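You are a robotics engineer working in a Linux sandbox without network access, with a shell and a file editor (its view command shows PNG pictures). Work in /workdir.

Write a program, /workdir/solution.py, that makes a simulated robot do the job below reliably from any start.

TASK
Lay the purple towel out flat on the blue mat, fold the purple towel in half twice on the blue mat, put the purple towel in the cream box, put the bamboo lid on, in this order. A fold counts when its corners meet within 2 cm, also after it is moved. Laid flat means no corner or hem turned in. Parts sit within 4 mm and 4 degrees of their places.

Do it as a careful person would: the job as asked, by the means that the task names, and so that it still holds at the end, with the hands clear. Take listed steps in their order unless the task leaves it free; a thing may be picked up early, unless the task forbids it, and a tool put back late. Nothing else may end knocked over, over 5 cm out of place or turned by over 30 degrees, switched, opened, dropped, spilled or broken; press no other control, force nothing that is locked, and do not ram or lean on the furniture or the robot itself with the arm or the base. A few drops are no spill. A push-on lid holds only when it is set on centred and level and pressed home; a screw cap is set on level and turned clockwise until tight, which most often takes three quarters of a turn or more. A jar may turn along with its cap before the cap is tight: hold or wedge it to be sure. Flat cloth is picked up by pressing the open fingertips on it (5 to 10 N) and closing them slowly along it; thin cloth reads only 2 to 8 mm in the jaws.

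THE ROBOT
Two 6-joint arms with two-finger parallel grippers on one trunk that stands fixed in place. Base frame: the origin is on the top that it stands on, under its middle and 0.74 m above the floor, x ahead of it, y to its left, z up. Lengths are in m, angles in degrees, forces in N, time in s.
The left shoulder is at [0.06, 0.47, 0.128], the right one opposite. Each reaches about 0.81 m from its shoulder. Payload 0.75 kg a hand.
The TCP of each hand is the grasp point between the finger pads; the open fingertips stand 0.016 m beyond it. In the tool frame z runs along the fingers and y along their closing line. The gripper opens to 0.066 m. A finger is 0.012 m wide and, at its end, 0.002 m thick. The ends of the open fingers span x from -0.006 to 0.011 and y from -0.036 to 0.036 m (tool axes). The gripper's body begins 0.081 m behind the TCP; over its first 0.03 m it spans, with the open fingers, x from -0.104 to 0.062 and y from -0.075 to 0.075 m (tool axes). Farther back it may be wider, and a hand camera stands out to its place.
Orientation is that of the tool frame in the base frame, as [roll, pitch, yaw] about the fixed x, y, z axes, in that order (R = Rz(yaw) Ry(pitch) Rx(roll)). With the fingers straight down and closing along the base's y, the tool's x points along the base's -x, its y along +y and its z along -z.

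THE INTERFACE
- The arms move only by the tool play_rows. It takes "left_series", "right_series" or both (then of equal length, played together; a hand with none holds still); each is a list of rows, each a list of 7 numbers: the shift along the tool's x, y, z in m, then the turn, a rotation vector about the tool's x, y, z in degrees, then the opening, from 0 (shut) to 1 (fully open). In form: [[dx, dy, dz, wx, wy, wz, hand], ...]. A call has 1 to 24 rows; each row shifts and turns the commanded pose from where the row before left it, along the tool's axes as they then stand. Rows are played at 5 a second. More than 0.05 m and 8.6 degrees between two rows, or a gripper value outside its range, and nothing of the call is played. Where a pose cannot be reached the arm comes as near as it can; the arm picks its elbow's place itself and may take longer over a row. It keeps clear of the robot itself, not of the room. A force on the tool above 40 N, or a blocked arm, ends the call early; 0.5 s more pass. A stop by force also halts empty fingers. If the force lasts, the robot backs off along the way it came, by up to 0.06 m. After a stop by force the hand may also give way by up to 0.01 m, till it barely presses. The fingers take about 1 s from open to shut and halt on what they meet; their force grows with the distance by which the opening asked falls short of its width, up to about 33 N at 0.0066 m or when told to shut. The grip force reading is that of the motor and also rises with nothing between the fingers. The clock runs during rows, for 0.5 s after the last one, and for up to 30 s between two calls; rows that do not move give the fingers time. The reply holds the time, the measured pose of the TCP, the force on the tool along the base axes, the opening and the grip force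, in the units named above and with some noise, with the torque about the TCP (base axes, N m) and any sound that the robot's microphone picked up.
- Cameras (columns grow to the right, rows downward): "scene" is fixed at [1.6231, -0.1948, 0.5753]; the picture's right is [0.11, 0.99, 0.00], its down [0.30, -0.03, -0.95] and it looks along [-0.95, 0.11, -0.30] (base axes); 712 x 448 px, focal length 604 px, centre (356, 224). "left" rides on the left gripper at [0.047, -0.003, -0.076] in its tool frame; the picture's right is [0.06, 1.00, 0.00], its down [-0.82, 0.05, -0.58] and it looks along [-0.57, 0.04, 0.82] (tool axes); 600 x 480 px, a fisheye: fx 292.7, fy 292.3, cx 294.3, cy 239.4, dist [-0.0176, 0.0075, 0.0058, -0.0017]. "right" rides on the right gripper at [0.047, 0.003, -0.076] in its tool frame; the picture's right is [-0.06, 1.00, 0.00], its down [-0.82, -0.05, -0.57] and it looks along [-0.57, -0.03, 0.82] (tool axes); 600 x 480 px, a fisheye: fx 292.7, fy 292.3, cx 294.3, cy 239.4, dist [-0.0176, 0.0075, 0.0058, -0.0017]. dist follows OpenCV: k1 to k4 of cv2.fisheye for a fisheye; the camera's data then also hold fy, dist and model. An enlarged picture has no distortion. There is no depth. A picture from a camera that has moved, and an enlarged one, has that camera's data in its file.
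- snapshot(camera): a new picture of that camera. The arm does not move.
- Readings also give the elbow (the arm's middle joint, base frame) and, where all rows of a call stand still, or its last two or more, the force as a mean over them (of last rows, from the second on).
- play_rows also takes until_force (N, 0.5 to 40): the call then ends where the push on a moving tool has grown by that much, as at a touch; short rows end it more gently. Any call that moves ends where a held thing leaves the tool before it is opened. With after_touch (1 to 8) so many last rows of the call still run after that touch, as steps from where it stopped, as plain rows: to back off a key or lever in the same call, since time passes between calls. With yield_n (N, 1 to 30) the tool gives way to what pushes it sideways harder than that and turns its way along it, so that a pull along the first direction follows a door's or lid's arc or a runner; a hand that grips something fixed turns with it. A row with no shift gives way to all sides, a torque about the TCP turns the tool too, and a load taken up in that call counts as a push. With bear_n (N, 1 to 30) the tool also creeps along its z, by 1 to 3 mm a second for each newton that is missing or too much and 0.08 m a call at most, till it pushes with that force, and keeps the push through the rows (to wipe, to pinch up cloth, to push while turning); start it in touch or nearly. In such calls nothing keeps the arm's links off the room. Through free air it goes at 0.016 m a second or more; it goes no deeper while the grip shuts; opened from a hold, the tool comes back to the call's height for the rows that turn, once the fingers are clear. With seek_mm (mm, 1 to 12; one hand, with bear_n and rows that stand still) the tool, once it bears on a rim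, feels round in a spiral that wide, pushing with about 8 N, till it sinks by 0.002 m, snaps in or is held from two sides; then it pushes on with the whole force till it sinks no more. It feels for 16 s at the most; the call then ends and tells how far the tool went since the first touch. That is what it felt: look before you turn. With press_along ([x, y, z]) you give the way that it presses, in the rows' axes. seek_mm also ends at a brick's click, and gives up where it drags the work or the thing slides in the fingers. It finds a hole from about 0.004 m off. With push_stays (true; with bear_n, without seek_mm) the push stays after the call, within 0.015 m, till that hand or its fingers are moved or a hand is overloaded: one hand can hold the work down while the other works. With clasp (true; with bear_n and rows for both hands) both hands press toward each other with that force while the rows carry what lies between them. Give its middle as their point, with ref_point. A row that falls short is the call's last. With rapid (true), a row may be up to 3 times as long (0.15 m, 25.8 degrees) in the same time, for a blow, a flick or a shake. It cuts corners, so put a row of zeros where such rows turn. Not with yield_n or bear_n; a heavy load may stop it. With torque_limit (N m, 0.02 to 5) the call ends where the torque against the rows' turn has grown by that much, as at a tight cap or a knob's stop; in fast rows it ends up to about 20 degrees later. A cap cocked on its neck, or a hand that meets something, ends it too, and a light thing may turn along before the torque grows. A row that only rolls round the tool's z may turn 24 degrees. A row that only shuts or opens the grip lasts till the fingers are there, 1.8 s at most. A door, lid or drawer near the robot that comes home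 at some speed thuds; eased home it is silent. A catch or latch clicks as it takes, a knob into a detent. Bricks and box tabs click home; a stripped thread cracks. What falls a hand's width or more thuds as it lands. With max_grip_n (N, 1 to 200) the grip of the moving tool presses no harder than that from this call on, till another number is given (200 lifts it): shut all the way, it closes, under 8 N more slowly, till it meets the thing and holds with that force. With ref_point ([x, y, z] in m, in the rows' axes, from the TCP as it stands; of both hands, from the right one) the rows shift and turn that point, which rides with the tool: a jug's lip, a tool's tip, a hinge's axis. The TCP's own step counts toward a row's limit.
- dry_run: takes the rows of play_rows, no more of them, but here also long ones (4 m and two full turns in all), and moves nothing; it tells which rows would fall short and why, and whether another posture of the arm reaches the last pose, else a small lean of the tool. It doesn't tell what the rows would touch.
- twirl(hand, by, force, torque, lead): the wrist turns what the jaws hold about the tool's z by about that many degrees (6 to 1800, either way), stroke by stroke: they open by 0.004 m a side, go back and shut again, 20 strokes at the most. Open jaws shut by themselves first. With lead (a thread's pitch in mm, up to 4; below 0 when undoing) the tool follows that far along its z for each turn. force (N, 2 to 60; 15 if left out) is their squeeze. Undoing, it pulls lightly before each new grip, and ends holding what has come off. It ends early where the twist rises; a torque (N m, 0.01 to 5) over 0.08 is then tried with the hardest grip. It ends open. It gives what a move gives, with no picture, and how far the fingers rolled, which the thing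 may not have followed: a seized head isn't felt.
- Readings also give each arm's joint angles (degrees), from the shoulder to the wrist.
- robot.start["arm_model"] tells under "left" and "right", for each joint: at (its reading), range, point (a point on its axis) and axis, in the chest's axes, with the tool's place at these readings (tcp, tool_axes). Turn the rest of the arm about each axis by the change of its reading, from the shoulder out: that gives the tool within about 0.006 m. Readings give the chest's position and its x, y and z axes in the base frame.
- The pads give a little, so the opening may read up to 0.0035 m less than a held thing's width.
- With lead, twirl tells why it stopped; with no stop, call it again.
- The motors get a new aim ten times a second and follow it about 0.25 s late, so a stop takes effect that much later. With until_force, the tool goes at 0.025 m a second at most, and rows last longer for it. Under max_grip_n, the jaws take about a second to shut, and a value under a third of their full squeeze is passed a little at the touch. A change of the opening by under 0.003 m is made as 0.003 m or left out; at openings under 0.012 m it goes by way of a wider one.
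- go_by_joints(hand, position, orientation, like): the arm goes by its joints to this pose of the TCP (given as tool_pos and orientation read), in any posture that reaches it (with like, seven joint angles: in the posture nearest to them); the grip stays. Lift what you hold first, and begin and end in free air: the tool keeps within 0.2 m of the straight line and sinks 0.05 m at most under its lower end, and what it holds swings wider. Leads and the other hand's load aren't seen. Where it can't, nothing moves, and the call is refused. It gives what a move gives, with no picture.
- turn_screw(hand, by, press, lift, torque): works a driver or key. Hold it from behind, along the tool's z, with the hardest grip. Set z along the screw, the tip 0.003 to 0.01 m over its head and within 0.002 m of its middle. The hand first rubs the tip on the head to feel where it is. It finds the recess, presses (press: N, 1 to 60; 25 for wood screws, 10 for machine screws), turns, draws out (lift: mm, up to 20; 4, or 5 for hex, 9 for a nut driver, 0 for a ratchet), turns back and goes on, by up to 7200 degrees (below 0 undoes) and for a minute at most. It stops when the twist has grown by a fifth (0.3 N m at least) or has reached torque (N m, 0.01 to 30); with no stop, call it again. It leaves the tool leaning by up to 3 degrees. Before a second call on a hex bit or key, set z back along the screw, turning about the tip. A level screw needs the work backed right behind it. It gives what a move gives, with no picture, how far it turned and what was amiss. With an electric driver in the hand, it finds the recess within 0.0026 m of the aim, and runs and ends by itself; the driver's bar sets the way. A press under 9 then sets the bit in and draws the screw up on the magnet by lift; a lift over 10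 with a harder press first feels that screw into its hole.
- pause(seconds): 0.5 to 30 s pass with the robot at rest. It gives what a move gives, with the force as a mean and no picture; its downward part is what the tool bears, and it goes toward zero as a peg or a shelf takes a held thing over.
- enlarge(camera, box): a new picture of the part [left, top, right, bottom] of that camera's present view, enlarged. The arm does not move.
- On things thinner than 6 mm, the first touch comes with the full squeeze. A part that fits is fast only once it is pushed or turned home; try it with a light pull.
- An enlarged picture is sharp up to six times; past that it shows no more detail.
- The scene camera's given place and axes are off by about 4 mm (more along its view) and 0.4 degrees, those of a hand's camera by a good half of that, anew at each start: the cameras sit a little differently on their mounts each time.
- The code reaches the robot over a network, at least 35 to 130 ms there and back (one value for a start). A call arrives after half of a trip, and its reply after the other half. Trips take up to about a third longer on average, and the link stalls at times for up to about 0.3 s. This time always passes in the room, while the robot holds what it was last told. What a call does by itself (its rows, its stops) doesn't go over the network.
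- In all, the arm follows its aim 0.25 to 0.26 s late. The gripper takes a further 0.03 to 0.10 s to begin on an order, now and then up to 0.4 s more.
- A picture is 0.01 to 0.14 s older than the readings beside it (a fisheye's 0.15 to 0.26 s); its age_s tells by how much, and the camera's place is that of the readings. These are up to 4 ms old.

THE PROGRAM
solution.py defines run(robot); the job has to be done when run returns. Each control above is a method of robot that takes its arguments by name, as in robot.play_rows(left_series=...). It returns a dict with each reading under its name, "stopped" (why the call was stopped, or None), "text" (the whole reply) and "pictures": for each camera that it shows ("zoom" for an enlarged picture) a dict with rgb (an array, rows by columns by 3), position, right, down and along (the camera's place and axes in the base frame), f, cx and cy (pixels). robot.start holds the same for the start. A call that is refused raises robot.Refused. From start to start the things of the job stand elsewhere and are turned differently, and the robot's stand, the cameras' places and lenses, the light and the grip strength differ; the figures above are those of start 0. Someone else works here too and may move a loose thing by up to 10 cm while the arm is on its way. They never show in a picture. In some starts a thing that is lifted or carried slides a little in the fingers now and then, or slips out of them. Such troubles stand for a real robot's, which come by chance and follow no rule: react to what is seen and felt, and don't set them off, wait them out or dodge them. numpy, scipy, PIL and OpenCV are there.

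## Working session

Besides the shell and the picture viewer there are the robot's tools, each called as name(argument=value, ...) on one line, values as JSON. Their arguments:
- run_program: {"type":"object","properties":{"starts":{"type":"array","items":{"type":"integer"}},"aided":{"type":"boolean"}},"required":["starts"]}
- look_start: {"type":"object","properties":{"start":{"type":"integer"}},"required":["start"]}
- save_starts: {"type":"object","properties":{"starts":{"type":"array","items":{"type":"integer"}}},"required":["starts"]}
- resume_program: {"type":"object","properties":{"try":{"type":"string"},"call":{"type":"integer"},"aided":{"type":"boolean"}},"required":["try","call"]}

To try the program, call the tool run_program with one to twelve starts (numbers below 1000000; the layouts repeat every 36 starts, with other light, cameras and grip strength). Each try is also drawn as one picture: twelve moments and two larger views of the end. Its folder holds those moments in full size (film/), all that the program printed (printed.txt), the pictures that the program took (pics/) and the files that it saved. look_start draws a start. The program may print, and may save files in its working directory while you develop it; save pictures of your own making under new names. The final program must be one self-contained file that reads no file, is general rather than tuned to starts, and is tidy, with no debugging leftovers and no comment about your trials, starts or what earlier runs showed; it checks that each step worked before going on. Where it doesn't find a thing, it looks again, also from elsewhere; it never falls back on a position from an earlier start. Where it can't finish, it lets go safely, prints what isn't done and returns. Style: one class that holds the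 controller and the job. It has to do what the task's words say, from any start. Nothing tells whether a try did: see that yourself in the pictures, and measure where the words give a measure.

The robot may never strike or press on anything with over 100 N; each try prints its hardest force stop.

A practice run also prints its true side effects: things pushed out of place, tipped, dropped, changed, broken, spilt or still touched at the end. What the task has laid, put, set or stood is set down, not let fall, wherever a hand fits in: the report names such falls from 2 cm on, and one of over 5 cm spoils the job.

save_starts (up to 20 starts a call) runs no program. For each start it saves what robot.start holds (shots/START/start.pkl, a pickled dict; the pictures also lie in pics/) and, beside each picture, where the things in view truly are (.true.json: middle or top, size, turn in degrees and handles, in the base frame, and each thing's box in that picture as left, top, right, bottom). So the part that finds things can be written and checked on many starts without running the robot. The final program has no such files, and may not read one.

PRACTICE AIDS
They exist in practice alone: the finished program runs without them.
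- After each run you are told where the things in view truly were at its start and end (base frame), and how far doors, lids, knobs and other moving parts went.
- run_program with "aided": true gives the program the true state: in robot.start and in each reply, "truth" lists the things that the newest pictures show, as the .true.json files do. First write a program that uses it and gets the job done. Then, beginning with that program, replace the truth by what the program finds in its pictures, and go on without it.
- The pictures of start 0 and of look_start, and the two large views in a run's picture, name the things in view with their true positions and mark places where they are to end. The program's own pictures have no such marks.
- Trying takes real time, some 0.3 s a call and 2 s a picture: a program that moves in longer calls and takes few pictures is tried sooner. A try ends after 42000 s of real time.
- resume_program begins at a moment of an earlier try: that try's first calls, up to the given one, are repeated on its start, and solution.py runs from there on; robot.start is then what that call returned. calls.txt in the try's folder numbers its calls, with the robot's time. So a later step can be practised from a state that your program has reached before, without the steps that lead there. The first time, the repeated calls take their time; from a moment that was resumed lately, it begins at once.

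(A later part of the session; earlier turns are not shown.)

```bash
cd /workdir/dev; sed -n 1,380p job.py
```

```text
class TowelJob:
    """Spreads the towel, folds it twice, puts it in the box and closes the box."""

    def __init__(self, robot):
        self.robot = robot
        self.reading = robot.start
        self.offsets = {hand: np.zeros(9) for hand in HANDS}
        self.doubt = {hand: np.diag(OFFSET_SPREAD**2) for hand in HANDS}
        self.mat_doubt = np.diag([0.025, 0.025, 0, 0, 0, 0])**2
        self.mounts = {hand: [] for hand in HANDS}
        self.cast = {}
        self.grip = {hand: 1.0 for hand in HANDS}
        self.holding = set()
        self.mat = self.box = self.box_seen = self.lid = self.load_at = None
        self.knob_offset = 0.0
        self.just_moved = False
        self.tried_tips = []
        self.doubled = self.layered = False
        self.laid_ways = []
        self.overreach = [0.0, 0.0]
        self.undone = ["lay the towel flat", "fold it once", "fold it twice", "put it in the box", "put the lid on"]

    def run(self):
        steps = list(self.undone)
        try:
            self.find_mat()
            self.pack_towel(steps)
            self.close_box()
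            self.undone = []
        except (Setback, self.robot.Refused) as problem:
            print(f"Stopped: {problem}.")
        self.recover()
        print("Not done: " + ", ".join(self.undone) + "." if self.undone else "The job is done.")

    # ------------------------------------------------------------ moving

    def pose(self, hand):
        """The hand's pose: its reading, corrected by the joints' offsets."""
        tcp, axes = read_pose(self.reading, hand)
        error = error_model(hand, tcp, axes) @ self.offsets[hand]
        axes = rotation(error[3:]) @ axes
        return pose_of(hand, tcp + error[:3] + TCP_TO_TIP * axes[:, 2], axes)

    def aim(self, hand, pose):
        axes = axes_of(pose)
        tcp = pose[:3] - TCP_TO_TIP * axes[:, 2]
        error = np.zeros(6)
        for _ in range(2):
            error = error_model(hand, tcp - error[:3], rotation(-error[3:]) @ axes) @ self.offsets[hand]
        return with_sag(hand, *eased(hand, tcp - error[:3], rotation(-error[3:]) @ axes))

    def play(self, paths, **options):
        """One call through poses that have the grip as a seventh number."""
        series, longest = {}, LONGEST_ROW * (3 if options.get("rapid") else 1)
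        for hand, path in paths.items():
            tcp, axes = with_sag(hand, *read_pose(self.reading, hand))
            rows = series[hand + "_series"] = []
            for pose in path:
                next_tcp, next_axes = self.aim(hand, pose)
                row = np.array([(next_tcp - tcp) @ axes, Rotation.from_matrix(axes.T @ next_axes).as_rotvec(degrees=True)])
                row *= (longest / np.maximum(np.linalg.norm(row, axis=1), longest))[:, None]
                rows.append([*row.ravel().tolist(), float(np.clip(pose[6], 0, 1))])
                tcp, axes = tcp + axes @ row[0], axes @ rotation(np.radians(row[1]))
            self.grip[hand] = rows[-1][6]
        self.reading, self.just_moved = self.robot.play_rows(**series, **options), True
        if "right" in self.holding:
            self.load_at = self.pose("right")
        stopped = self.reading["stopped"]
        if stopped and "left the tool" not in stopped:
            raise Setback(stopped)
        lost = {hand for hand in self.holding if self.reading[hand + "_opening"] < 0.0012}
        if lost:
            self.holding -= lost
            raise Setback("the load slipped out of the fingers")

    def plan(self, ways, grip, step):
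        last = {hand: np.append(self.pose(hand), self.grip[hand] if grip is None else grip) for hand in ways}
        paths = {hand: [] for hand in ways}
        for goals in zip(*ways.values()):
            goals = {hand: np.append(goal[:6], last[hand][6]) for hand, goal in zip(ways, goals)}
            changes = [goals[hand] - last[hand] for hand in ways]
            count = 1 + int(max(max(np.linalg.norm(change[:3]) / step,
                                    (abs(change[3]) + np.linalg.norm(change[4:6])) / 8) for change in changes))
            for hand in ways:
                paths[hand] += list(np.linspace(last[hand], goals[hand], count + 1)[1:])
            last = goals
        return {hand: np.array(path) for hand, path in paths.items()}

    def move(self, ways, grip=None, step=0.04):
        """Lead each hand through its list of poses; the hands pass their waypoints together."""
        failures = 0
        while len(next(iter(ways.values()))):
            paths = self.plan(ways, grip, step)
            self.play({hand: path[:24] for hand, path in paths.items()})
            gaps = np.max([np.linalg.norm((path[:24, :6] - self.pose(hand)) * np.repeat([1, 0.002], 3), axis=1)
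                           for hand, path in paths.items()], axis=0)
            arrived = gaps[-1] < 0.03 and not self.reading["stopped"]
            failures += not arrived
            if failures > 3:
                raise Setback("a hand does not get to its place")
            done = len(gaps) if arrived else min(gaps.argmin() + 1, len(gaps) - 1)
            ways = {hand: path[done:] for hand, path in paths.items()}

    def settle(self, goals, within=0.0025):
        """Go to the poses, and again while the joints' friction leaves a hand short of its own."""
        for _ in range(3):
            self.move({hand: [goal] for hand, goal in goals.items()})
            if all(np.linalg.norm((self.pose(hand) - goal)[:3]) < within for hand, goal in goals.items()):
                break

    def travel(self, goals, grip=1.0):
        """Take empty hands to their poses, above all that stands on the table; an idle hand goes aside."""
        ways = {}
        for hand in HANDS:
            if hand in goals or hand not in self.holding:
                now, goal = self.pose(hand), goals[hand] if hand in goals else posture(hand, *PARKING[hand])
                ends = [pose if pose[2] > CLEAR_HEIGHT else posture(hand, pose[:2], CLEAR_HEIGHT, pose[3]) for pose in (now, goal)]
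                if hand in goals or np.linalg.norm((now - goal)[:3]) > 0.03:
                    ways[hand] = [*ends, goal]
        for hand, other in (HANDS, HANDS[::-1]):
            if len(ways) == 2 and np.linalg.norm((self.pose(hand) - ways[other][-1])[:2]) < 0.22:
                self.move({hand: ways.pop(hand)}, grip)
        if ways:
            self.move(ways, grip)

    def release(self, hands, grip, retreat=(0.0, 0.0, 0.05)):
        self.holding -= set(hands)
        self.play({hand: [[*self.pose(hand), grip]] for hand in hands})
        self.move({hand: [self.pose(hand) + [*retreat, 0, 0, 0]] for hand in hands})

    def recover(self):
        """Set down what the hands still hold, open them and take them out of the way."""
        for step in (self.bend_elbows, self.set_down, lambda: self.travel({})):
            try:
                step()
            except (Setback, self.robot.Refused) as problem:
                print(f"While clearing the hands: {problem}.")
                self.holding.clear()

    def bend_elbows(self):
        """An arm that is nearly straight stalls on its own friction in straight moves, but not by its joints."""
        for hand in HANDS:
            if self.reading[hand + "_joint angles"][3] < 20:
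                tcp = read_pose(self.reading, hand)[0]
                goal = tcp + 0.07 * unit(SHOULDER[hand] - tcp) + [0, 0, 0.05]
                self.reading = self.robot.go_by_joints(hand=hand, position=goal.tolist(), orientation=self.reading[hand + "_orientation"])

    def set_down(self):
        if self.holding and self.lid is not None:
            self.put_lid_back()
        elif self.holding:
            ways = {}
            for hand in self.holding:
                now = self.pose(hand)
                y = np.clip(now[1], *self.mat[1] + ([0.16, 0.25] if hand == "left" else [-0.11, -0.08]))
                x = self.mat[0] + (0.07 if now[0] < self.mat[0] else -0.1)
                ways[hand] = [posture(hand, (now[0], y), max(now[2], 0.08), now[3]), posture(hand, (x, y), 0.03, now[3])]
            self.move(ways)
            self.release(list(ways), 0.7)

    # ------------------------------------------------------------ looking

    def picture(self, camera):
        """Pictures lag behind the readings, so the arms come to rest first."""
        if self.just_moved:
            self.reading, self.just_moved = self.robot.pause(seconds=0.5), False
        picture = self.robot.snapshot(camera=camera)["pictures"][camera]
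        if camera not in self.cast:
            self.cast[camera] = colour_cast(make_view(picture))
        return make_view(picture, self.cast[camera])

    def look(self, hand, by_mat=True):
        """A picture of the hand's camera. The mat's lines in it tell the camera's place and the joints' offsets."""
        view = self.picture(hand)
        tcp, axes = read_pose(self.reading, hand)
        if self.reading[hand + "_opening"] > 0.0655 and tcp[2] > 0.2:
            shift = mount_shift(view, tcp, axes)
            if shift is not None:
                self.mounts[hand].append(shift)
        if self.mounts[hand]:
            view.at = view.at + axes @ np.median(self.mounts[hand], axis=0)
        model, doubt = error_model(hand, tcp, axes), self.doubt[hand]
        error, variance = model @ self.offsets[hand], model @ doubt @ model.T + np.diag(PLAY_SPREAD**2) + self.mat_doubt
        fit = fit_to_mat(view, tcp, error, variance, self.mat) if by_mat else None
        view.exact = fit is not None
        if view.exact:
            gain = doubt @ model.T @ np.linalg.inv(variance)
            self.offsets[hand] = self.offsets[hand] + gain @ (fit[0] - error)
            self.doubt[hand] = doubt - gain @ (variance - fit[1]) @ gain.T
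            mat_error = self.mat_doubt @ np.linalg.solve(variance, fit[0] - error)
            self.mat[:2] -= mat_error[:2]
            error, self.mat_doubt = fit[0] - mat_error, np.zeros((6, 6))
        return move_view(view, tcp, error)

    def find_mat(self):
        """Find the mat with the scene camera, and tie both hands' readings to it."""
        for _ in range(3):
            view = self.picture("scene")
            plan = from_above(view, mat_mask(view).astype(np.float32) - table_mask(view), 0.0, 2)
            self.mat, score = match_rectangle(plan, MAT_HALF, (0.2, 0.4, -0.4), WORKTOP, 0.0)
            if score > 0.35:
                break
            self.travel({})
        else:
            raise Setback("the mat is not in sight")
        loose = list(HANDS)
        for offset, height in (((-0.08, 0.0), 0.29), ((-0.02, 0.02), 0.24), ((-0.12, -0.02), 0.2)):
            sides = {"left": (0, 0.16), "right": (0, -0.19)}
            self.travel({hand: posture(hand, self.mat[:2] + offset + sides[hand], height, 0) for hand in HANDS})
            for hand in list(loose):
                if self.look(hand).exact:
                    loose.remove(hand)
            if not loose:
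                return
        raise Setback("a hand's camera does not make out the mat")

    def towel_spots(self):
        """Places to look for the towel: where the scene camera shows it, then all along the table."""
        view = self.picture("scene")
        mask = morph(from_above(view, towel_mask(view, 0.3), 0.01) > 0.5, cv2.MORPH_CLOSE, 9) & WORKTOP
        count, labels, stats, _ = cv2.connectedComponentsWithStats(mask.astype(np.uint8))
        spots = [self.mat[:2] + [0, side] for side in (0.0, 0.3, -0.3)]
        if count > 1 and stats[1:, 4].max() * CELL**2 > 0.004:
            spots.insert(0, PLAN[labels == 1 + stats[1:, 4].argmax()].mean(0))
        return spots

    def hand_for(self, spot):
        return "left" if spot[1] > self.mat[1] - MAT_HALF[1] + 0.05 else "right"

    def survey(self, height):
        """The towel's outline and creases, seen from as many places as it takes."""
        for spot in self.towel_spots():
            aims, views = {self.hand_for(spot): spot - [0.04, 0]}, []
            if abs(spot[1] - self.mat[1]) < 0.15:
                aims = {"left": spot + [-0.06, 0.13], "right": spot + [-0.06, -0.13]}
            while len(views) < 5:
                self.travel({hand: posture(hand, np.maximum(aim, [0.2, -1]), 0, 0, standoff=0.32) for hand, aim in aims.items()})
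                views += [self.look(hand) for hand in aims]
                towel = outline_of(views, height)
                if towel is None or towel.unseen.sum() < 8:
                    break
                unseen = towel.points[towel.unseen]
                missing = unseen[cKDTree([view.at[:2] for view in views]).query(unseen)[0].argmax()]
                aims = {self.hand_for(missing): missing}
            if towel is not None:
                towel.creases = max((creases_of(view, height) for view in views), key=len)
                return towel
        raise Setback("the towel is not in sight")

    def find_case(self, places, height, weights, refine, where, by_mat):
        """The pose of the box or the lid, seen from straight above it by the right hand."""
        for place in places:
            for _ in range(3):
                spot = place[:2] - 0.02 * heading(place[2])
                self.travel({"right": posture("right", spot, 0.255 + height, place[2])})
                view = self.look("right", by_mat)
                plan = from_above(view, np.where(in_sight(view), warmth(view) - 0.1, 0), height, 2)
                found, score = match_rectangle(np.where(where[::2, ::2], plan, -0.14), CASE_HALF, weights, where & WORKTOP, place[2])
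                if score < 0.05:
                    break
                if np.linalg.norm(found[:2] - place[:2]) > 0.035:
                    found[2] = place[2] + np.clip(found[2] - place[2], -25, 25)
                elif abs(found[2] - place[2]) < 12:
                    pose, hits = refine(view, np.array([*found[:2], height, found[2], 0, 0]))
                    if np.sort(hits)[1] > 0.5:
                        return pose, view
                place = found
        raise Setback("the box or the lid is not in sight")

    def places(self, known, sides):
        """Where to look for a thing (x, y, yaw): where it was last seen, then at these distances from the mat."""
        return ([] if known is None else [known[[0, 1, 3]]]) + [np.array([0.33, self.mat[1] + side, 0]) for side in sides]

    def find_box(self):
        self.box, view = self.find_case(self.places(self.box, (-0.36, -0.52, -0.2)), RIM_HEIGHT, (-0.6, 1.6, -1), fit_box,
                                        PLAN[..., 1] < self.mat[1] + MAT_HALF[1], True)
        self.box_seen = self.picture("scene")
        return view

    def lid_on_box(self):
        return self.lid is not None and depth_in(self.box, self.load_at[:2]) > -0.02

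    def find_lid(self):
        if self.lid_on_box():
            places, height, where = self.places(self.load_at, (-0.36,)), RIM_HEIGHT + PLATE, depth_in(self.box, PLAN) > -0.15
        else:
            places, height, where = self.places(self.lid, (-0.58, -0.42, -0.2)), PLUG + PLATE, depth_in(self.box, PLAN) < 0
        return self.find_case(places, height, (0.6, 0.4, -1), fit_lid, where, False)[0]

    def box_moved(self):
        """Whether the box's foot, as the scene camera sees it, has changed since the box was found."""
        before, now = self.box_seen, self.picture("scene")
        toward = (PLAN - self.box[:2]) @ unit(now.at[:2] - self.box[:2])
        band = (np.abs(depth_in(self.box, PLAN)) < 0.035) & (toward > 0.02)
        if self.lid is not None:
            band &= depth_in(self.lid, PLAN) < -0.04
        for view in (before, now):
            band &= from_above(view, in_sight(view) & ~morph(towel_mask(view, 0.2), cv2.MORPH_DILATE, 7)) > 0.99
        change = np.abs(from_above(now, warmth(now)) - from_above(before, warmth(before)))[band]
        return band.any() and np.mean(change > 0.1) > 0.1

    # ------------------------------------------------------------ the towel

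    def pack_towel(self, steps):
        """Look at the towel, take the step that its state calls for, and so on until it lies in the box."""
        folds = -1
        for _ in range(50):
            try:
                if self.box is None or self.box_moved():
                    self.find_box()
                    self.make_room()
                towel = self.survey(LAYER * 2**min(folds + 1, 2))
                folds = self.progress(towel, folds)
                self.undone = steps[folds + 1:]
                (self.spread, self.fold_across, self.fold_along, self.put_in_box)[folds + 1](towel)
                if folds == 2:
                    self.undone = steps[-1:]
                    return
            except Setback as problem:
                print(f"Trying again: {problem}.")
                self.recover()
        raise Setback("the towel does not come to lie as it should")

    def progress(self, towel, folds):
        """The number of good folds that the towel now has, at most one more than before; -1 unless it is flat."""
        quad, _ = quad_of(towel)
        overhang = (np.abs(quad - self.mat[:2]) - MAT_HALF).max()
        if folds >= 1 and has_size(towel, FOLDED_TWICE, 0.016):
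            return 2 if self.corners_meet(towel, {"right": 0}, 2) else -1
        if folds >= 0 and has_size(towel, FOLDED_ONCE, 0.012) and overhang < 0.06:
            return 1 if self.corners_meet(towel, {"left": 1, "right": 0}, 1) else -1
        square = abs(bearing(quad[1] - quad[0]) - 90) < 8
        return 0 if lies_flat(towel) and overhang < 0.004 and square and quad[:, 0].min() > 0.17 else -1

    def corners_meet(self, towel, indices, folds):
        """Look at the layers from just outside the quad's loose corners (an index for each hand).

        A top layer that falls short shows its edge; one that reaches too far makes the folded towel longer."""
        quad, top = quad_of(towel)[0], LAYER * 2**folds
        sides = {hand: np.array(sorted(quad[[index - 1, index - 3]] - quad[index], key=np.linalg.norm))
                 for hand, index in indices.items()}
        self.travel({hand: posture(hand, quad[index] + [0.032, -0.015] @ unit(sides[hand]), 0.095 + top, bearing(sides[hand][0]))
                     for hand, index in indices.items()})
        for hand, index in indices.items():
            gap = corner_gap(self.look(hand), quad[index], unit(sides[hand]), top)
            shown = max(gap[folds - 1], 0)
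            hidden = 2 * (np.linalg.norm(sides[hand][folds - 1]) - EVEN_FOLDS[folds - 1]) - shown
            if np.linalg.norm(gap) > MOST_GAP or hidden > 1.15 * MOST_GAP:
                self.overreach[folds - 1] += np.clip(0.4 * (shown - hidden), -0.006, 0.006)
                return False
        return True

    def found_again(self, hand, towel, spot, height):
        """A spot by the towel's outline, as the hand's camera now shows it from close by."""
        near = outline_of([self.look(hand)], height)
        shift = near and shift_between(towel, near, spot)
        if shift is None:
            raise Setback("the towel is not where it was")
        return spot + shift

    def pinch(self, towel, spots, grip, layers=1, tilt=0.0):
        """Press the open fingertips on the cloth and close them. Spots: a hand's place and yaw."""
        def pose(hand, height):
            spot, yaw = spots[hand]
            return swung(hand, posture(hand, spot, height, level_yaw(hand, spot, yaw), True), across(heading(yaw)) * tilt)

        hands, top = list(spots), LAYER * layers
        self.travel({hand: pose(hand, 0.05 + top) for hand in hands}, grip)
        spots = {hand: (self.found_again(hand, towel, spot, top), yaw) for hand, (spot, yaw) in spots.items()}
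        self.settle({hand: pose(hand, 0.012 + top) for hand in hands}, 0.003)
        self.move({hand: [pose(hand, 0.003 + 0.5 * top)] for hand in hands})
        rows = [grip] * (2 + 2 * layers) + [0]
        self.play({hand: [[*self.pose(hand), row] for row in rows] for hand in hands}, bear_n=4 + layers)
        self.holding |= set(hands)
        self.move({hand: [pose(hand, 0.04 + top)] for hand in hands}, grip=0)

    def pinch_edge(self, towel, left, right, way):
        """Take a long edge by its two ends; way is 1 for the far edge and -1 for the near one."""
```

```bash
cd /workdir/dev; sed -n 380,729p job.py; cat devjob.py
```

```text
        """Take a long edge by its two ends; way is 1 for the far edge and -1 for the near one."""
        along = unit(right - left)
        inward = -way * across(along)
        self.pinch(towel, {"left": (left + EDGE_INSET * along + EDGE_BITE * inward, bearing(along)),
                           "right": (right - EDGE_INSET * along + EDGE_BITE * inward, bearing(-along))}, EDGE_GRIP)

    def pair(self, way, y, gap, yaws=(-90, 90)):
        """Poses for both hands, a gap apart, along a list of (x, height)."""
        return {hand: [posture(hand, (x, y + side * gap / 2), height, yaw, height < 0.015) for x, height in way]
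                for hand, side, yaw in zip(HANDS, (1, -1), yaws)}

    def towel_place(self):
        """Where the flat towel is to lie: the x of its near edge and the y of its middle."""
        right = max(-0.07, left_wall(self.box)[:, 1].max() + BOX_GAP, self.mat[1] - MAT_HALF[1] + 0.025)
        return np.clip(0.2, self.mat[0] - 0.168, self.mat[0] - 0.14), min(right + TOWEL_LENGTH / 2, self.mat[1] + LEEWAY)

    def make_room(self):
        """Nudge the box aside if it stands where the flat towel has to lie."""
        wall = left_wall(self.box)
        excess = np.clip(wall[:, 1] + BOX_GAP - (self.towel_place()[1] - TOWEL_LENGTH / 2), 0, 0.04)
        if excess.max() > 0.01:
            spot, out = np.average(wall, axis=0, weights=excess + 0.4 * excess.sum()), across(heading(self.box[3]))
            start, end = (posture("right", spot + away * out, 0.035, self.box[3])
                          for away in (0.02, -(excess.mean() + excess.max()) / 2))
            self.travel({"right": start}, 0)
            self.move({"right": [end, start]}, step=0.008)
            self.travel({}, 0)
            self.find_box()

    def spread(self, towel):
        """Lay the towel down by its diagonal, which opens a long edge; then lay it out by its long edges in turn."""
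        doubled, self.doubled = self.doubled, False
        edges = {-1: upper_edge(towel)} if doubled else {}
        if towel.area > OPEN_AREA and len(self.laid_ways) < 5:
            first = -self.laid_ways[-1] if self.laid_ways else 1
            edges = {way: outer_edge(towel, way) for way in (first, -first)}
        way = next((way for way, edge in edges.items() if edge), None)
        if self.hand_for(towel.points.mean(0)) == "right" or self.layered and towel.area < OPEN_AREA:
            self.shake_out(towel)
        elif way:
            self.laid_ways.append(way)
            self.lay_out(towel, *edges[way], way)
        else:
            self.laid_ways = []
            yaw = self.hang_by_tip(towel)
            self.take_tail()
            self.lay_by_diagonal(yaw)
            self.doubled = True

    def lay_out(self, towel, left, right, way):
        """Hang the towel by a long edge and draw it down on the mat, outward (way 1) or inward (-1)."""
        self.pinch_edge(towel, left, right, way)
        near, y = self.towel_place()
        gap = min(np.linalg.norm(right - left) + 0.007, TOWEL_LENGTH) - 2 * EDGE_INSET
        end = near + TOWEL_WIDTH / 2 + way * (TOWEL_WIDTH / 2 - HELD_HEM)
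        start = np.clip(end - way * 0.35, 0.13, 0.55)
        self.move(self.pair([((left[0] + right[0] + 2 * start) / 4, 0.23), (start, 0.32)], y, gap))
        curve = ((0.265, 0.24), (0.18, 0.19), (0.088, 0.115), (0.02, 0.04), (0.0, 0.012))
        self.move(self.pair([(end - way * rest, height) for rest, height in curve], y, gap))
        self.release(HANDS, 0.5, (0, 0, 0.08))

    def shake_out(self, towel):
        """Lift the towel by its top layer, so that any folds fall open, and trail it down on the mat."""
        middle, yaw = towel.points.mean(0), 0.0
        hand, boxed = "left" if middle[1] > 0.2 else "right", depth_in(self.box, middle) > -0.05
        spots = np.linspace(towel.points[(towel.points @ [1 if boxed else -1, -1]).argmax()], middle, 12)
        depths = [cv2.pointPolygonTest(towel.points.astype(np.float32), spot.tolist(), True) for spot in spots]
        spot = spots[np.minimum(depths, 0.045).argmax()]
        if boxed:
            yaw, room = self.box[3], CASE_HALF - [0.06, 0.06]
            spot = self.box[:2] + turn(yaw)[:2, :2] @ np.clip((spot - self.box[:2]) @ turn(yaw)[:2, :2], -room, room)
        self.layered = False
        self.travel({hand: posture(hand, spot, 0.075, yaw)}, EDGE_GRIP)
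        self.play({hand: [[*self.pose(hand), row] for row in [EDGE_GRIP] * 23 + [0]]}, bear_n=5)
        self.holding.add(hand)
        y = self.mat[1] + (0.05 if hand == "left" else -0.06)
        trail = ((0.3, 0.49), (0.44, 0.42), (0.42, 0.3), (0.3, 0.15), (0.19, 0.04))
        self.move({hand: [posture(hand, spot, 0.42, yaw), *(posture(hand, (x, y), height, yaw) for x, height in trail)]}, grip=0)
        self.release([hand], EDGE_GRIP)

    def hang_by_tip(self, towel):
        """Lift the towel by its sharpest tip, and trail its lowest corner out on the mat; gives the hand's yaw.

        That corner flares toward the side of the fingers where the cloth lay, so this side has to trail."""
        def merit(corner):
            tried = sum(np.linalg.norm(corner.at - tip) < 0.12 for tip in self.tried_tips[-2:])
            stretch = max(np.linalg.norm(corner.at - SHOULDER["left"][:2]) - 0.55, 0)
            return corner.sharpness - 0.3 * corner.inward[0] - tried - 5 * stretch

        tips = [corner for corner in corners_of(towel) if np.linalg.norm(corner.at - SHOULDER["left"][:2]) > 0.17]
        far = SimpleNamespace(at=towel.points[towel.points[:, 0].argmax()], inward=np.array([-1.0, 0.0]))
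        tip = max(tips, key=merit, default=far)
        self.tried_tips.append(tip.at)
        yaw = wrap(bearing(tip.inward), 180)
        self.pinch(towel, {"left": (tip.at + 0.022 * tip.inward, yaw)}, 1.0)
        hold = -90 if heading(yaw) @ tip.inward > 0 else 85
        lifted = (self.pose("left")[:2] + [0.3, 0.3]) / 2
        self.move({"left": [posture("left", lifted, 0.3, (yaw + hold) / 2),
                            *(posture("left", (0.27, y), 0.49, hold) for y in (0.22, 0.13, 0.04))]})
        length = hanging_length(self.picture("scene"), self.pose("left")[:3])
        if length < 0.36:
            self.move({"left": [posture("left", (0.29, y), height, hold) for y, height in ((0.1, 0.4), (0.16, 0.3), (0.42, 0.04))]})
            self.release(["left"], 0.7)
            self.layered = True
            raise Setback("the towel did not hang by a corner")
        trail = ((0.07, -0.02), (0.13, 0.005), (0.2, 0.04), (0.28, 0.11), (0.34, 0.18))
        self.move({"left": [posture("left", (0.27, y), length - drop, hold) for y, drop in trail]})
        return hold

    def take_tail(self):
        """With the right hand, take the corner that lies opposite the held one."""
        for attempt in range(3):
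            self.travel({"right": posture("right", (0.25, -0.01), 0.17, 80)})
            tail = outline_of([self.look("right")], LAYER)
            if tail is None or tail.points[:, 1].min() > 0.21:
                raise Setback("the towel's free corner has not trailed out")
            tip = tail.points[tail.points[:, 1].argmin()]
            inward = unit(self.pose("left")[:2] - tip)
            try:
                self.pinch(tail, {"right": (tip + (0.025 + 0.005 * attempt) * inward, bearing(inward))}, 1.0)
                return
            except Setback:
                if "left" not in self.holding or attempt == 2:
                    raise

    def lay_by_diagonal(self, yaw):
        """Lay the doubled towel down with a brisk start, so that both hanging corners trail."""
        y, yaws = self.towel_place()[1] + 0.035, (yaw, 90)
        self.move(self.pair([(0.28, 0.27)], y, 0.36, yaws))
        self.move(self.pair([(0.18, 0.3), (0.14, 0.275)], y, 0.405, yaws))
        sweep = ((0.22, 0.235), (0.28, 0.18), (0.32, 0.13), (0.35, 0.09), (0.375, 0.06), (0.4, 0.04), (0.42, 0.025), (0.435, 0.02))
        self.play({hand: [[*pose, 0] for pose in way] for hand, way in self.pair(sweep, y, 0.405, yaws).items()}, rapid=True)
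        self.release(HANDS, 0.6, (0, 0, 0.07))

    def fold_across(self, towel):
        """Fold the far edge onto the near one, with a hand at either corner."""
        def arc(stages):
            return {hand: [swung(hand, posture(hand, starts[hand] + share * (goals[hand] - starts[hand]), height, yaws[hand]), lean * outward)
                           for share, height, lean in stages] for hand in HANDS}

        near_right, near_left, far_left, far_right = quad_of(towel)[0]
        self.layered, self.laid_ways = True, []
        self.pinch_edge(towel, far_left, far_right, 1)
        starts = {hand: self.pose(hand)[:2] for hand in HANDS}
        along = unit(near_right - near_left)
        outward = across(along)
        yaws = {"left": bearing(along), "right": bearing(-along)}
        corners = {"left": near_left + 0.018 * outward, "right": near_right + 0.018 * outward}
        offsets = {hand: (hem - self.overreach[0]) * outward + (0.0125 + side * EDGE_INSET) * along
                   for hand, side, hem in zip(HANDS, (1, -1), (HELD_HEM - 0.003, HELD_HEM - 0.008))}
        goals = {hand: corners[hand] + offsets[hand] for hand in HANDS}
        try:
            self.move(arc([(0.2, 0.06, 0), (0.6, 0.07, 5)]))
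            for hand in HANDS:
                goals[hand] = corner_near(self.look(hand), corners[hand], LAYER) + offsets[hand]
            self.move(arc([(0.8, 0.052, 24)]))
            self.settle({hand: way[0] for hand, way in arc([(1, 0.02, 30)]).items()}, 0.006)
        except Setback:
            back = {hand: way for hand, way in arc([(0.5, 0.09, 0), (-0.08, 0.02, 0)]).items() if hand in self.holding}
            if back:
                self.move(back)
                self.release(list(back), 0.5)
            raise
        self.release(HANDS, 0.4, (*-0.02 * outward, 0.04))

    def fold_along(self, towel):
        """Fold the left end onto the right one, having drawn the towel clear of the box if need be."""
        near_right, near_left, far_left, far_right = quad_of(towel)[0]
        along = unit(near_right + far_right - near_left - far_left)
        outward, yaw = across(along), bearing(across(along))
        start = near_left + FOLD_INSET * unit(far_left - near_left) + EDGE_BITE * along
        room = -depth_in(self.box, near_right + np.outer([0.03, 0.09], outward)).max()
        draw = np.clip(STACK_ROOM - room, 0, 0.08)
        self.pinch(towel, {"left": (start, yaw)}, EDGE_GRIP, 2, -6)
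        corner = near_right - (0.018 + draw) * along
        if draw > 0:
            start = start - draw * along
            self.move({"left": [posture("left", start, 0.04, yaw)]})
        goal = corner + FOLD_INSET * outward + (self.overreach[1] - 0.034) * along
        self.move({"left": [posture("left", start + share * (goal - start), height, yaw)
                            for share, height in ((0.12, 0.06), (0.3, 0.11), (0.62, 0.12))]})
        goal += corner_near(self.look("left"), corner, 2 * LAYER) - corner
        self.move({"left": [posture("left", goal - back * along, height, yaw)
                            for back, height in ((0.04, 0.1), (0.015, 0.075), (0.004, 0.05))]})
        self.settle({"left": posture("left", goal, 0.026, yaw)})
        self.let_down("left", -along, 0.006, (0.04, -10))
        self.move({"left": [self.pose("left") + [*ahead * along, rise, 0, 0, 0] for ahead, rise in ((0, 0.012), (0.015, 0.05))]})

    def inner_tip(self, hand, opening):
        here = self.pose(hand)
        return here[:3] + opening / 2 * axes_of(here)[:, 1]

    def let_down(self, hand, inward, held, end, **options):
        """Open to an end (opening, tilt): the inner finger stays on the cloth while the outer one lets its edge down."""
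        pin = self.inner_tip(hand, held)
        stages = np.linspace((held, self.pose(hand)[4:] @ inward), end, 11)[1:]
        self.holding.clear()
        self.play({hand: [pinning(pin, inward, *stage) for stage in stages]}, **options)

    def scoop(self, towel, edge, inward):
        """Pin the stack with the right hand's inner finger, and slide the outer one under its edge."""
        def pose(height):
            return pinning(np.array([*edge + 0.054 * inward, height]), inward, FULL_OPENING, SCOOP_TILTS[0])[:6]

        self.travel({"right": pose(0.08)})
        edge = edge + (self.found_again("right", towel, edge, 0.018) - edge) @ inward * inward
        self.settle({"right": pose(0.036)}, 0.003)
        self.move({"right": [pose(4 * LAYER)]})
        self.play({"right": [[*self.pose("right"), 1.0]] * 4}, bear_n=6)
        pin = self.inner_tip("right", FULL_OPENING)
        rows = [pinning(pin, inward, *stage) for stage in zip(np.linspace(FULL_OPENING, STACK_HELD, 13), SCOOP_TILTS)][1:]
        self.play({"right": [*rows, [*rows[-1][:6], 0]]}, bear_n=6)
        self.holding.add("right")

    def carry_stack(self, origin, inward, stages):
        """Lead the stack's held end through stages: how far inward of the origin, and how high."""
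        poses = [posture("right", origin + ahead * inward, height, bearing(inward) - 90) for ahead, height in stages]
        self.move({"right": [swung("right", pose, CARRY_TILT * inward) for pose in poses]}, grip=0)

    def release_stack(self, inward):
        """Let go with the inner finger pressing on the layers, so that the outer one does not drag them apart."""
        self.play({"right": [[*self.pose("right"), STACK_HELD / FULL_OPENING]] * 5}, bear_n=5)
        self.let_down("right", inward, STACK_HELD, (FULL_OPENING, 7), bear_n=5)
        pin = self.inner_tip("right", FULL_OPENING)
        self.move({"right": [pinning(pin + [0, 0, rise], inward, FULL_OPENING, 2) for rise in (0.003, 0.06)]})

    def put_in_box(self, towel):
        """Lift the folded towel by its open end and lay it in the box, the closed end first."""
        near_right, near_left, far_left, far_right = quad_of(towel)[0]
        inward = unit(near_left + far_left - near_right - far_right)
        edge = near_right + STACK_INSET * unit(far_right - near_right)
        home = edge + 0.08 * inward
        self.find_box()
        way = -heading(self.box[3])
        middle = self.box[:2] + 0.006 * across(way)
        self.scoop(towel, edge, inward)
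        self.carry_stack(home, inward, [(-0.028, 0.055)])
        if self.reading["right_opening"] < STACK_LEAST:
            self.carry_stack(home, inward, LAYING[-1:])
            self.release_stack(inward)
            raise Setback("the fingers did not catch all layers")
        self.carry_stack(home, inward, [(-0.01, 0.08), (0.04, 0.16), (0.04, 0.25)])
        for stages in (LAYING[:2], LAYING[2:4]):
            self.carry_stack(middle, way, stages)
            moved = self.box_moved()
            if moved or self.reading["right_opening"] < STACK_LEAST:
                self.carry_stack(middle, way, LAYING[:1])
                self.carry_stack(home, inward, LAYING)
                self.release_stack(inward)
                raise Setback("the box was moved" if moved else "a layer slipped out of the fingers")
        self.carry_stack(middle, way, LAYING[4:])
        self.release_stack(way)
        towel = outline_of([self.find_box()], 0.004 + 4 * LAYER)
        if towel is None or depth_in(self.box, towel.points).min() < -0.002:
            raise Setback("the towel does not lie inside the box")
        if not (has_size(towel, FOLDED_TWICE[::-1], 0.02) and self.corners_meet(towel, {"right": 3}, 2)):
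            raise Setback("the folds came apart in the box")

    # ------------------------------------------------------------ the lid

    def close_box(self):
        for _ in range(5):
            try:
                if self.lid_on_box():
                    self.grip_knob(self.find_lid())
                    self.put_lid_back()
                self.put_lid_on()
                return
            except Setback as problem:
                print(f"Trying again: {problem}.")
                self.recover()
        raise Setback("the lid does not go on")

    def put_lid_on(self):
        """Measure the box from close above it, fetch the lid, seat it, and check it from the same place."""
        self.find_box()
        over_box = posture("right", self.box[:2], LID_CARRY, self.box[3])
        self.travel({"right": over_box})
        self.box, hits = fit_box(self.look("right"), self.box, 2.0)
        if np.sort(hits)[1] < 0.3:
            raise Setback("the box is not where it was")
        self.lid = self.grip_knob(self.find_lid())
        self.move({"right": [self.lid + [0, 0, LID_CARRY - self.lid[2], 0, 0, 0], over_box]})
        seated = self.box + [0, 0, PLATE, 0, 0, 0]
        seat = self.held_lid()(seated)
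        if self.box_moved():
            raise Setback("the box was moved")
        self.settle({"right": seat + [0, 0, PLUG + 0.007, 0, 0, 0]}, 0.002)
        downhill = np.zeros(2)
        for _ in range(4):
            self.work_in(0.006 * downhill, seat[2])
            self.move({"right": [over_box]}, grip=1.0)
            lid, hits = fit_lid(self.look("right", False), seated)
            off = lid - seated
            if np.sort(hits)[1] < 0.3:
                break
            if off[2] < 0.0025 and np.linalg.norm(off[4:]) < 1.0:
                return
            downhill = -unit(off[4:])
            self.grip_knob(lid)
            seat[2] = seated[2] + KNOB_GRIP
        raise Setback("the lid did not sink into its seat")

    def grip_knob(self, lid):
        """Take the lid by its knob; gives the lid's pose as seen from close by."""
        self.travel({"right": lid + [0, 0, 0.055, 0, 0, 0]})
        lid, hits = fit_lid(self.look("right", False), lid)
        if np.sort(hits)[1] < 0.3:
            raise Setback("the lid is not where it was")
        self.settle({"right": lid + [0, 0, KNOB_GRIP, 0, 0, 0]})
        self.knob_offset = (lid - self.pose("right"))[:2] @ heading(lid[3])
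        self.play({"right": [[*self.pose("right"), 0]]})
        if not 0.015 < self.reading["right_opening"] < 0.034:
            self.release(["right"], 1.0)
            raise Setback("the fingers missed the knob")
        self.holding.add("right")
        return lid

    def held_lid(self):
        """A function that gives the hand's pose for a pose of the lid, as the lid now sits in the fingers."""
        view, hand = self.look("right", False), self.pose("right")
        guess = hand + [*self.knob_offset * heading(hand[3]), -KNOB_GRIP, 0, 0, 0]
        lid, hits = fit_rectangle(view, view.red - view.blue, CASE_HALF, guess,
                                  np.array([0.001, 0.001, 0.005, 3, 4, 4]), (0.025, 0.01, 0.004), 0.02)
        if np.sort(hits)[1] < 0.1:
            raise Setback("the lid cannot be made out in the hand")
        offset, twist = (hand - lid)[:3] @ axes_of(lid), axes_of(lid).T @ axes_of(hand)
        return lambda goal: pose_of("right", goal[:3] + axes_of(goal) @ offset, axes_of(goal) @ twist)

    def work_in(self, shift, height):
        """Circle the lid under a light push until its plug sinks into the box, and let go of it."""
        for radius in (0.008, 0.013):
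            circle = [shift + radius * heading(self.box[3] + angle) for angle in range(0, 421, 30)]
            here = self.pose("right")
            self.play({"right": [[*(here + [*spot, 0, 0, 0, 0]), 0] for spot in [(0, 0)] * 5 + circle + [shift] * 3]}, bear_n=3)
            if abs(self.pose("right")[2] - height) < 0.005:
                self.release(["right"], 0.6, (0, 0, 0.035))
                return
        raise Setback("the lid does not find its seat")

    def put_lid_back(self):
        now = self.pose("right")
        above = np.array([*now[:2], LID_CARRY, now[3], 0, 0]), self.lid + [0, 0, LID_CARRY - self.lid[2], 0, 0, 0]
        self.move({"right": [*above, self.lid + [0, 0, 0.03, 0, 0, 0]]})
        self.settle({"right": self.lid + [0, 0, KNOB_GRIP + 0.002, 0, 0, 0]}, 0.004)
        self.release(["right"], 0.6)


def run(robot):
    TowelJob(robot).run()


import os, sys, time, pickle, re, traceback
np.set_printoptions(precision=4, suppress=True, linewidth=220)
START = int(re.search(r'start(\d+)', os.getcwd()).group(1))
LOG = open('log.txt', 'w', buffering=1)
def say(*a): print(*a, file=LOG)
_print = print
def print(*a, **k):
    _print(*a, **k)
    if 'file' not in k: _print('PRINT', *a, file=LOG)
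def r3(a, n=3): return np.round(np.asarray(a, float), n).tolist()
CAP = 430
class Spy:
    def __init__(s, robot, n=0):
        s._r = robot; s.start = robot.start; s.Refused = robot.Refused; s.n = n; s.truth = robot.start.get('truth'); s.calls = []; s.t = robot.start.get('t', 0); s.known = {}; s.lidlog = False
    def __getattr__(s, name):
        def f(**k):
            t = time.time()
            if s.t > CAP: raise KeyboardInterrupt('cap')
            try: r = getattr(s._r, name)(**k)
            except s.Refused as e:
                say('REFUSED', name, e); raise
            s.n += 1; s.t = r.get('t', s.t)
            if r.get('truth'):
                s.truth = r['truth']
                for th in r['truth']: s.known[th['name']] = th
            s.calls.append((name, k, {a: b for a, b in r.items() if a not in ('pictures', 'text')} | {'offsets': dict(s.job.offsets)}))
            if name == 'play_rows' and s.lidlog:
                say('      lid', *[(t['centre'], t['yaw'], t['tilt']) for t in r.get('truth') or [] if t['name'] in ('bamboo lid', 'cream box') and 'centre' in t])
            if name == 'play_rows':
                hs = [h for h in HANDS if h + '_series' in k]
                say(f'    #{s.n} t{r["t"]} w{time.time()-t:.0f} n{len(k[hs[0]+"_series"])}', *[f"|{h[0]} {r[h+'_tool_pos']} {r[h+'_orientation']} F{r[h+'_contact_force']} o{r[h+'_opening']} g{r[h+'_finger_force']}" for h in hs], (r['stopped'] or '')[:90],
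                    *[l[:200] for l in r['text'].split('\n') if 'reach' in l or 'sound' in l or 'hear' in l])
            return r
        return f
class Dev(TowelJob):
    def __init__(s, robot, n=0):
        super().__init__(Spy(robot, n)); s.views = []; s.notes = []; s.robot.job = s
    def err(s, h): return error_model(h, *read_pose(s.reading, h)) @ s.offsets[h]
    def tw(s):
        t = s.robot.known.get('purple towel')
        return '' if t is None else f"corners {r3(t['own_corners'])} open {t.get('lies_open')}"
    def picture(s, camera):
        v = super().picture(camera)
        if camera == 'scene':
            say(f'    #{s.robot.n} scene v{len(s.views)}'); s.keep('scene', v)
        return v
    def look(s, hand, *a, **k):
        t = time.process_time()
        v = super().look(hand, *a, **k)
        say(f'    #{s.robot.n} look', hand, f'v{len(s.views)}', v.exact, (s.err(hand)[:3] * 1000).round(1), np.degrees(s.err(hand)[3:]).round(1), 'th', r3(np.degrees(s.offsets[hand][:6]),1), r3(s.offsets[hand][6:]*1000,0), 'pose', s.pose(hand).round(3), f'cpu {time.process_time()-t:.1f}')
        s.keep(hand, v); return v
    def keep(s, name, v):
        s.views.append(dict(name=name, call=s.robot.n, step=getattr(s, '_step', ''), rgb=v.rgb, at=v.at.copy(), axes=v.axes, focal=v.focal, centre=v.centre, fisheye=v.fisheye, cast=s.cast.get(name, (0, 0)), truth=s.robot.truth,
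                            poses={h: s.pose(h) for h in HANDS}, mat=None if s.mat is None else s.mat.copy(), box=s.box, reading={a: b for a, b in s.reading.items() if a not in ('pictures', 'text')}, error={h: s.err(h) for h in HANDS}, offsets=dict(s.offsets)))
    def state(s): return {k: v for k, v in vars(s).items() if k not in ('robot', 'views', 'reading', 'notes', 'box_seen')}
    def progress(s, towel, *a):
        r = super().progress(towel, *a)
        quad, sides = quad_of(towel)
        say('  PROGRESS', a, '->', r, 'quad', r3(quad), 'sides', r3(sides), 'area', round(towel.area, 4), 'unseen', int(towel.unseen.sum()), 'creases', len(towel.creases), 'flaws', r3([c.flaw for c in corners_of(towel)], 1))
        say('  TRUTH', s.tw())
        s.notes.append(('towel', s.robot.n, len(s.views), towel, r))
        return r
    def corners_meet(s, towel, indices, folds):
        s.notes.append(('meet', s.robot.n, len(s.views), towel, (indices, folds)))
        r = super().corners_meet(towel, indices, folds); say('  MEET', r, folds, 'sides', r3(quad_of(towel)[1]), s.overreach, s.tw()); return r
    def box_moved(s):
        r = super().box_moved(); say('  MOVED?', r, [(t['centre'], t['yaw']) for n, t in s.robot.known.items() if n == 'cream box']); return r
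    def save(s): pickle.dump((s.views, s.robot.calls), open('log.pkl', 'wb')); pickle.dump(s.notes, open('notes.pkl', 'wb'))
def _logged(name):
    def f(s, *a, **k):
        say(f'STEP {name} at #{s.robot.n} t{s.robot.t} v{len(s.views)}')
        os.makedirs('states', exist_ok=True); pickle.dump((s.state(), a), open(f'states/{s.robot.n}_{name}.pkl', 'wb'))
        before, s._step = getattr(s, '_step', ''), name
        s.robot.lidlog |= name == 'grip_knob'
        try: return getattr(TowelJob, name)(s, *a, **k)
        except Setback as e:
            say(f'SETBACK in {name}: {e}'); raise
        finally:
            s._step = before
            if name in ('find_box', 'put_lid_on', 'grip_knob', 'work_in'):
                say('  BOX', r3(s.box, 4) if s.box is not None else None, 'lid', r3(s.lid, 4) if s.lid is not None else None, [(n, {k: v for k, v in t.items() if k in ('centre', 'middle', 'turn', 'turn_deg', 'yaw', 'tilt')}) for n, t in s.robot.known.items() if n in ('cream box', 'bamboo lid')])
            if name == 'put_in_box': say('  INBOX', s.tw())
            if name in ('spread', 'fold_across', 'fold_along', 'put_in_box', 'put_lid_on'): s.save()
    return f
for _n in 'find_mat find_box survey make_room spread shake_out hang_by_tip take_tail lay_by_diagonal lay_out fold_across fold_along put_in_box scoop release_stack put_lid_on grip_knob work_in put_lid_back recover'.split():
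    if hasattr(TowelJob, _n): setattr(Dev, _n, _logged(_n))
_fit_rectangle = fit_rectangle
def fit_rectangle(view, image, half, pose, *a):
    p, h = _fit_rectangle(view, image, half, pose, *a); say('      fit', r3(p[:3], 4), r3(p[3:], 2), r3(h, 2)); return p, h
_corner_gap = corner_gap
def corner_gap(*a):
    r = _corner_gap(*a); say('  GAP', r3(r * 1000, 1), round(1000 * np.linalg.norm(r), 1)); return r
def run(robot):
    j = Dev(robot)
    try: experiment(j)
    except (Exception, KeyboardInterrupt):
        traceback.print_exc(limit=-3); traceback.print_exc(file=LOG)
    say('END', j.robot.t); j.save()
def experiment(j): j.run()
```

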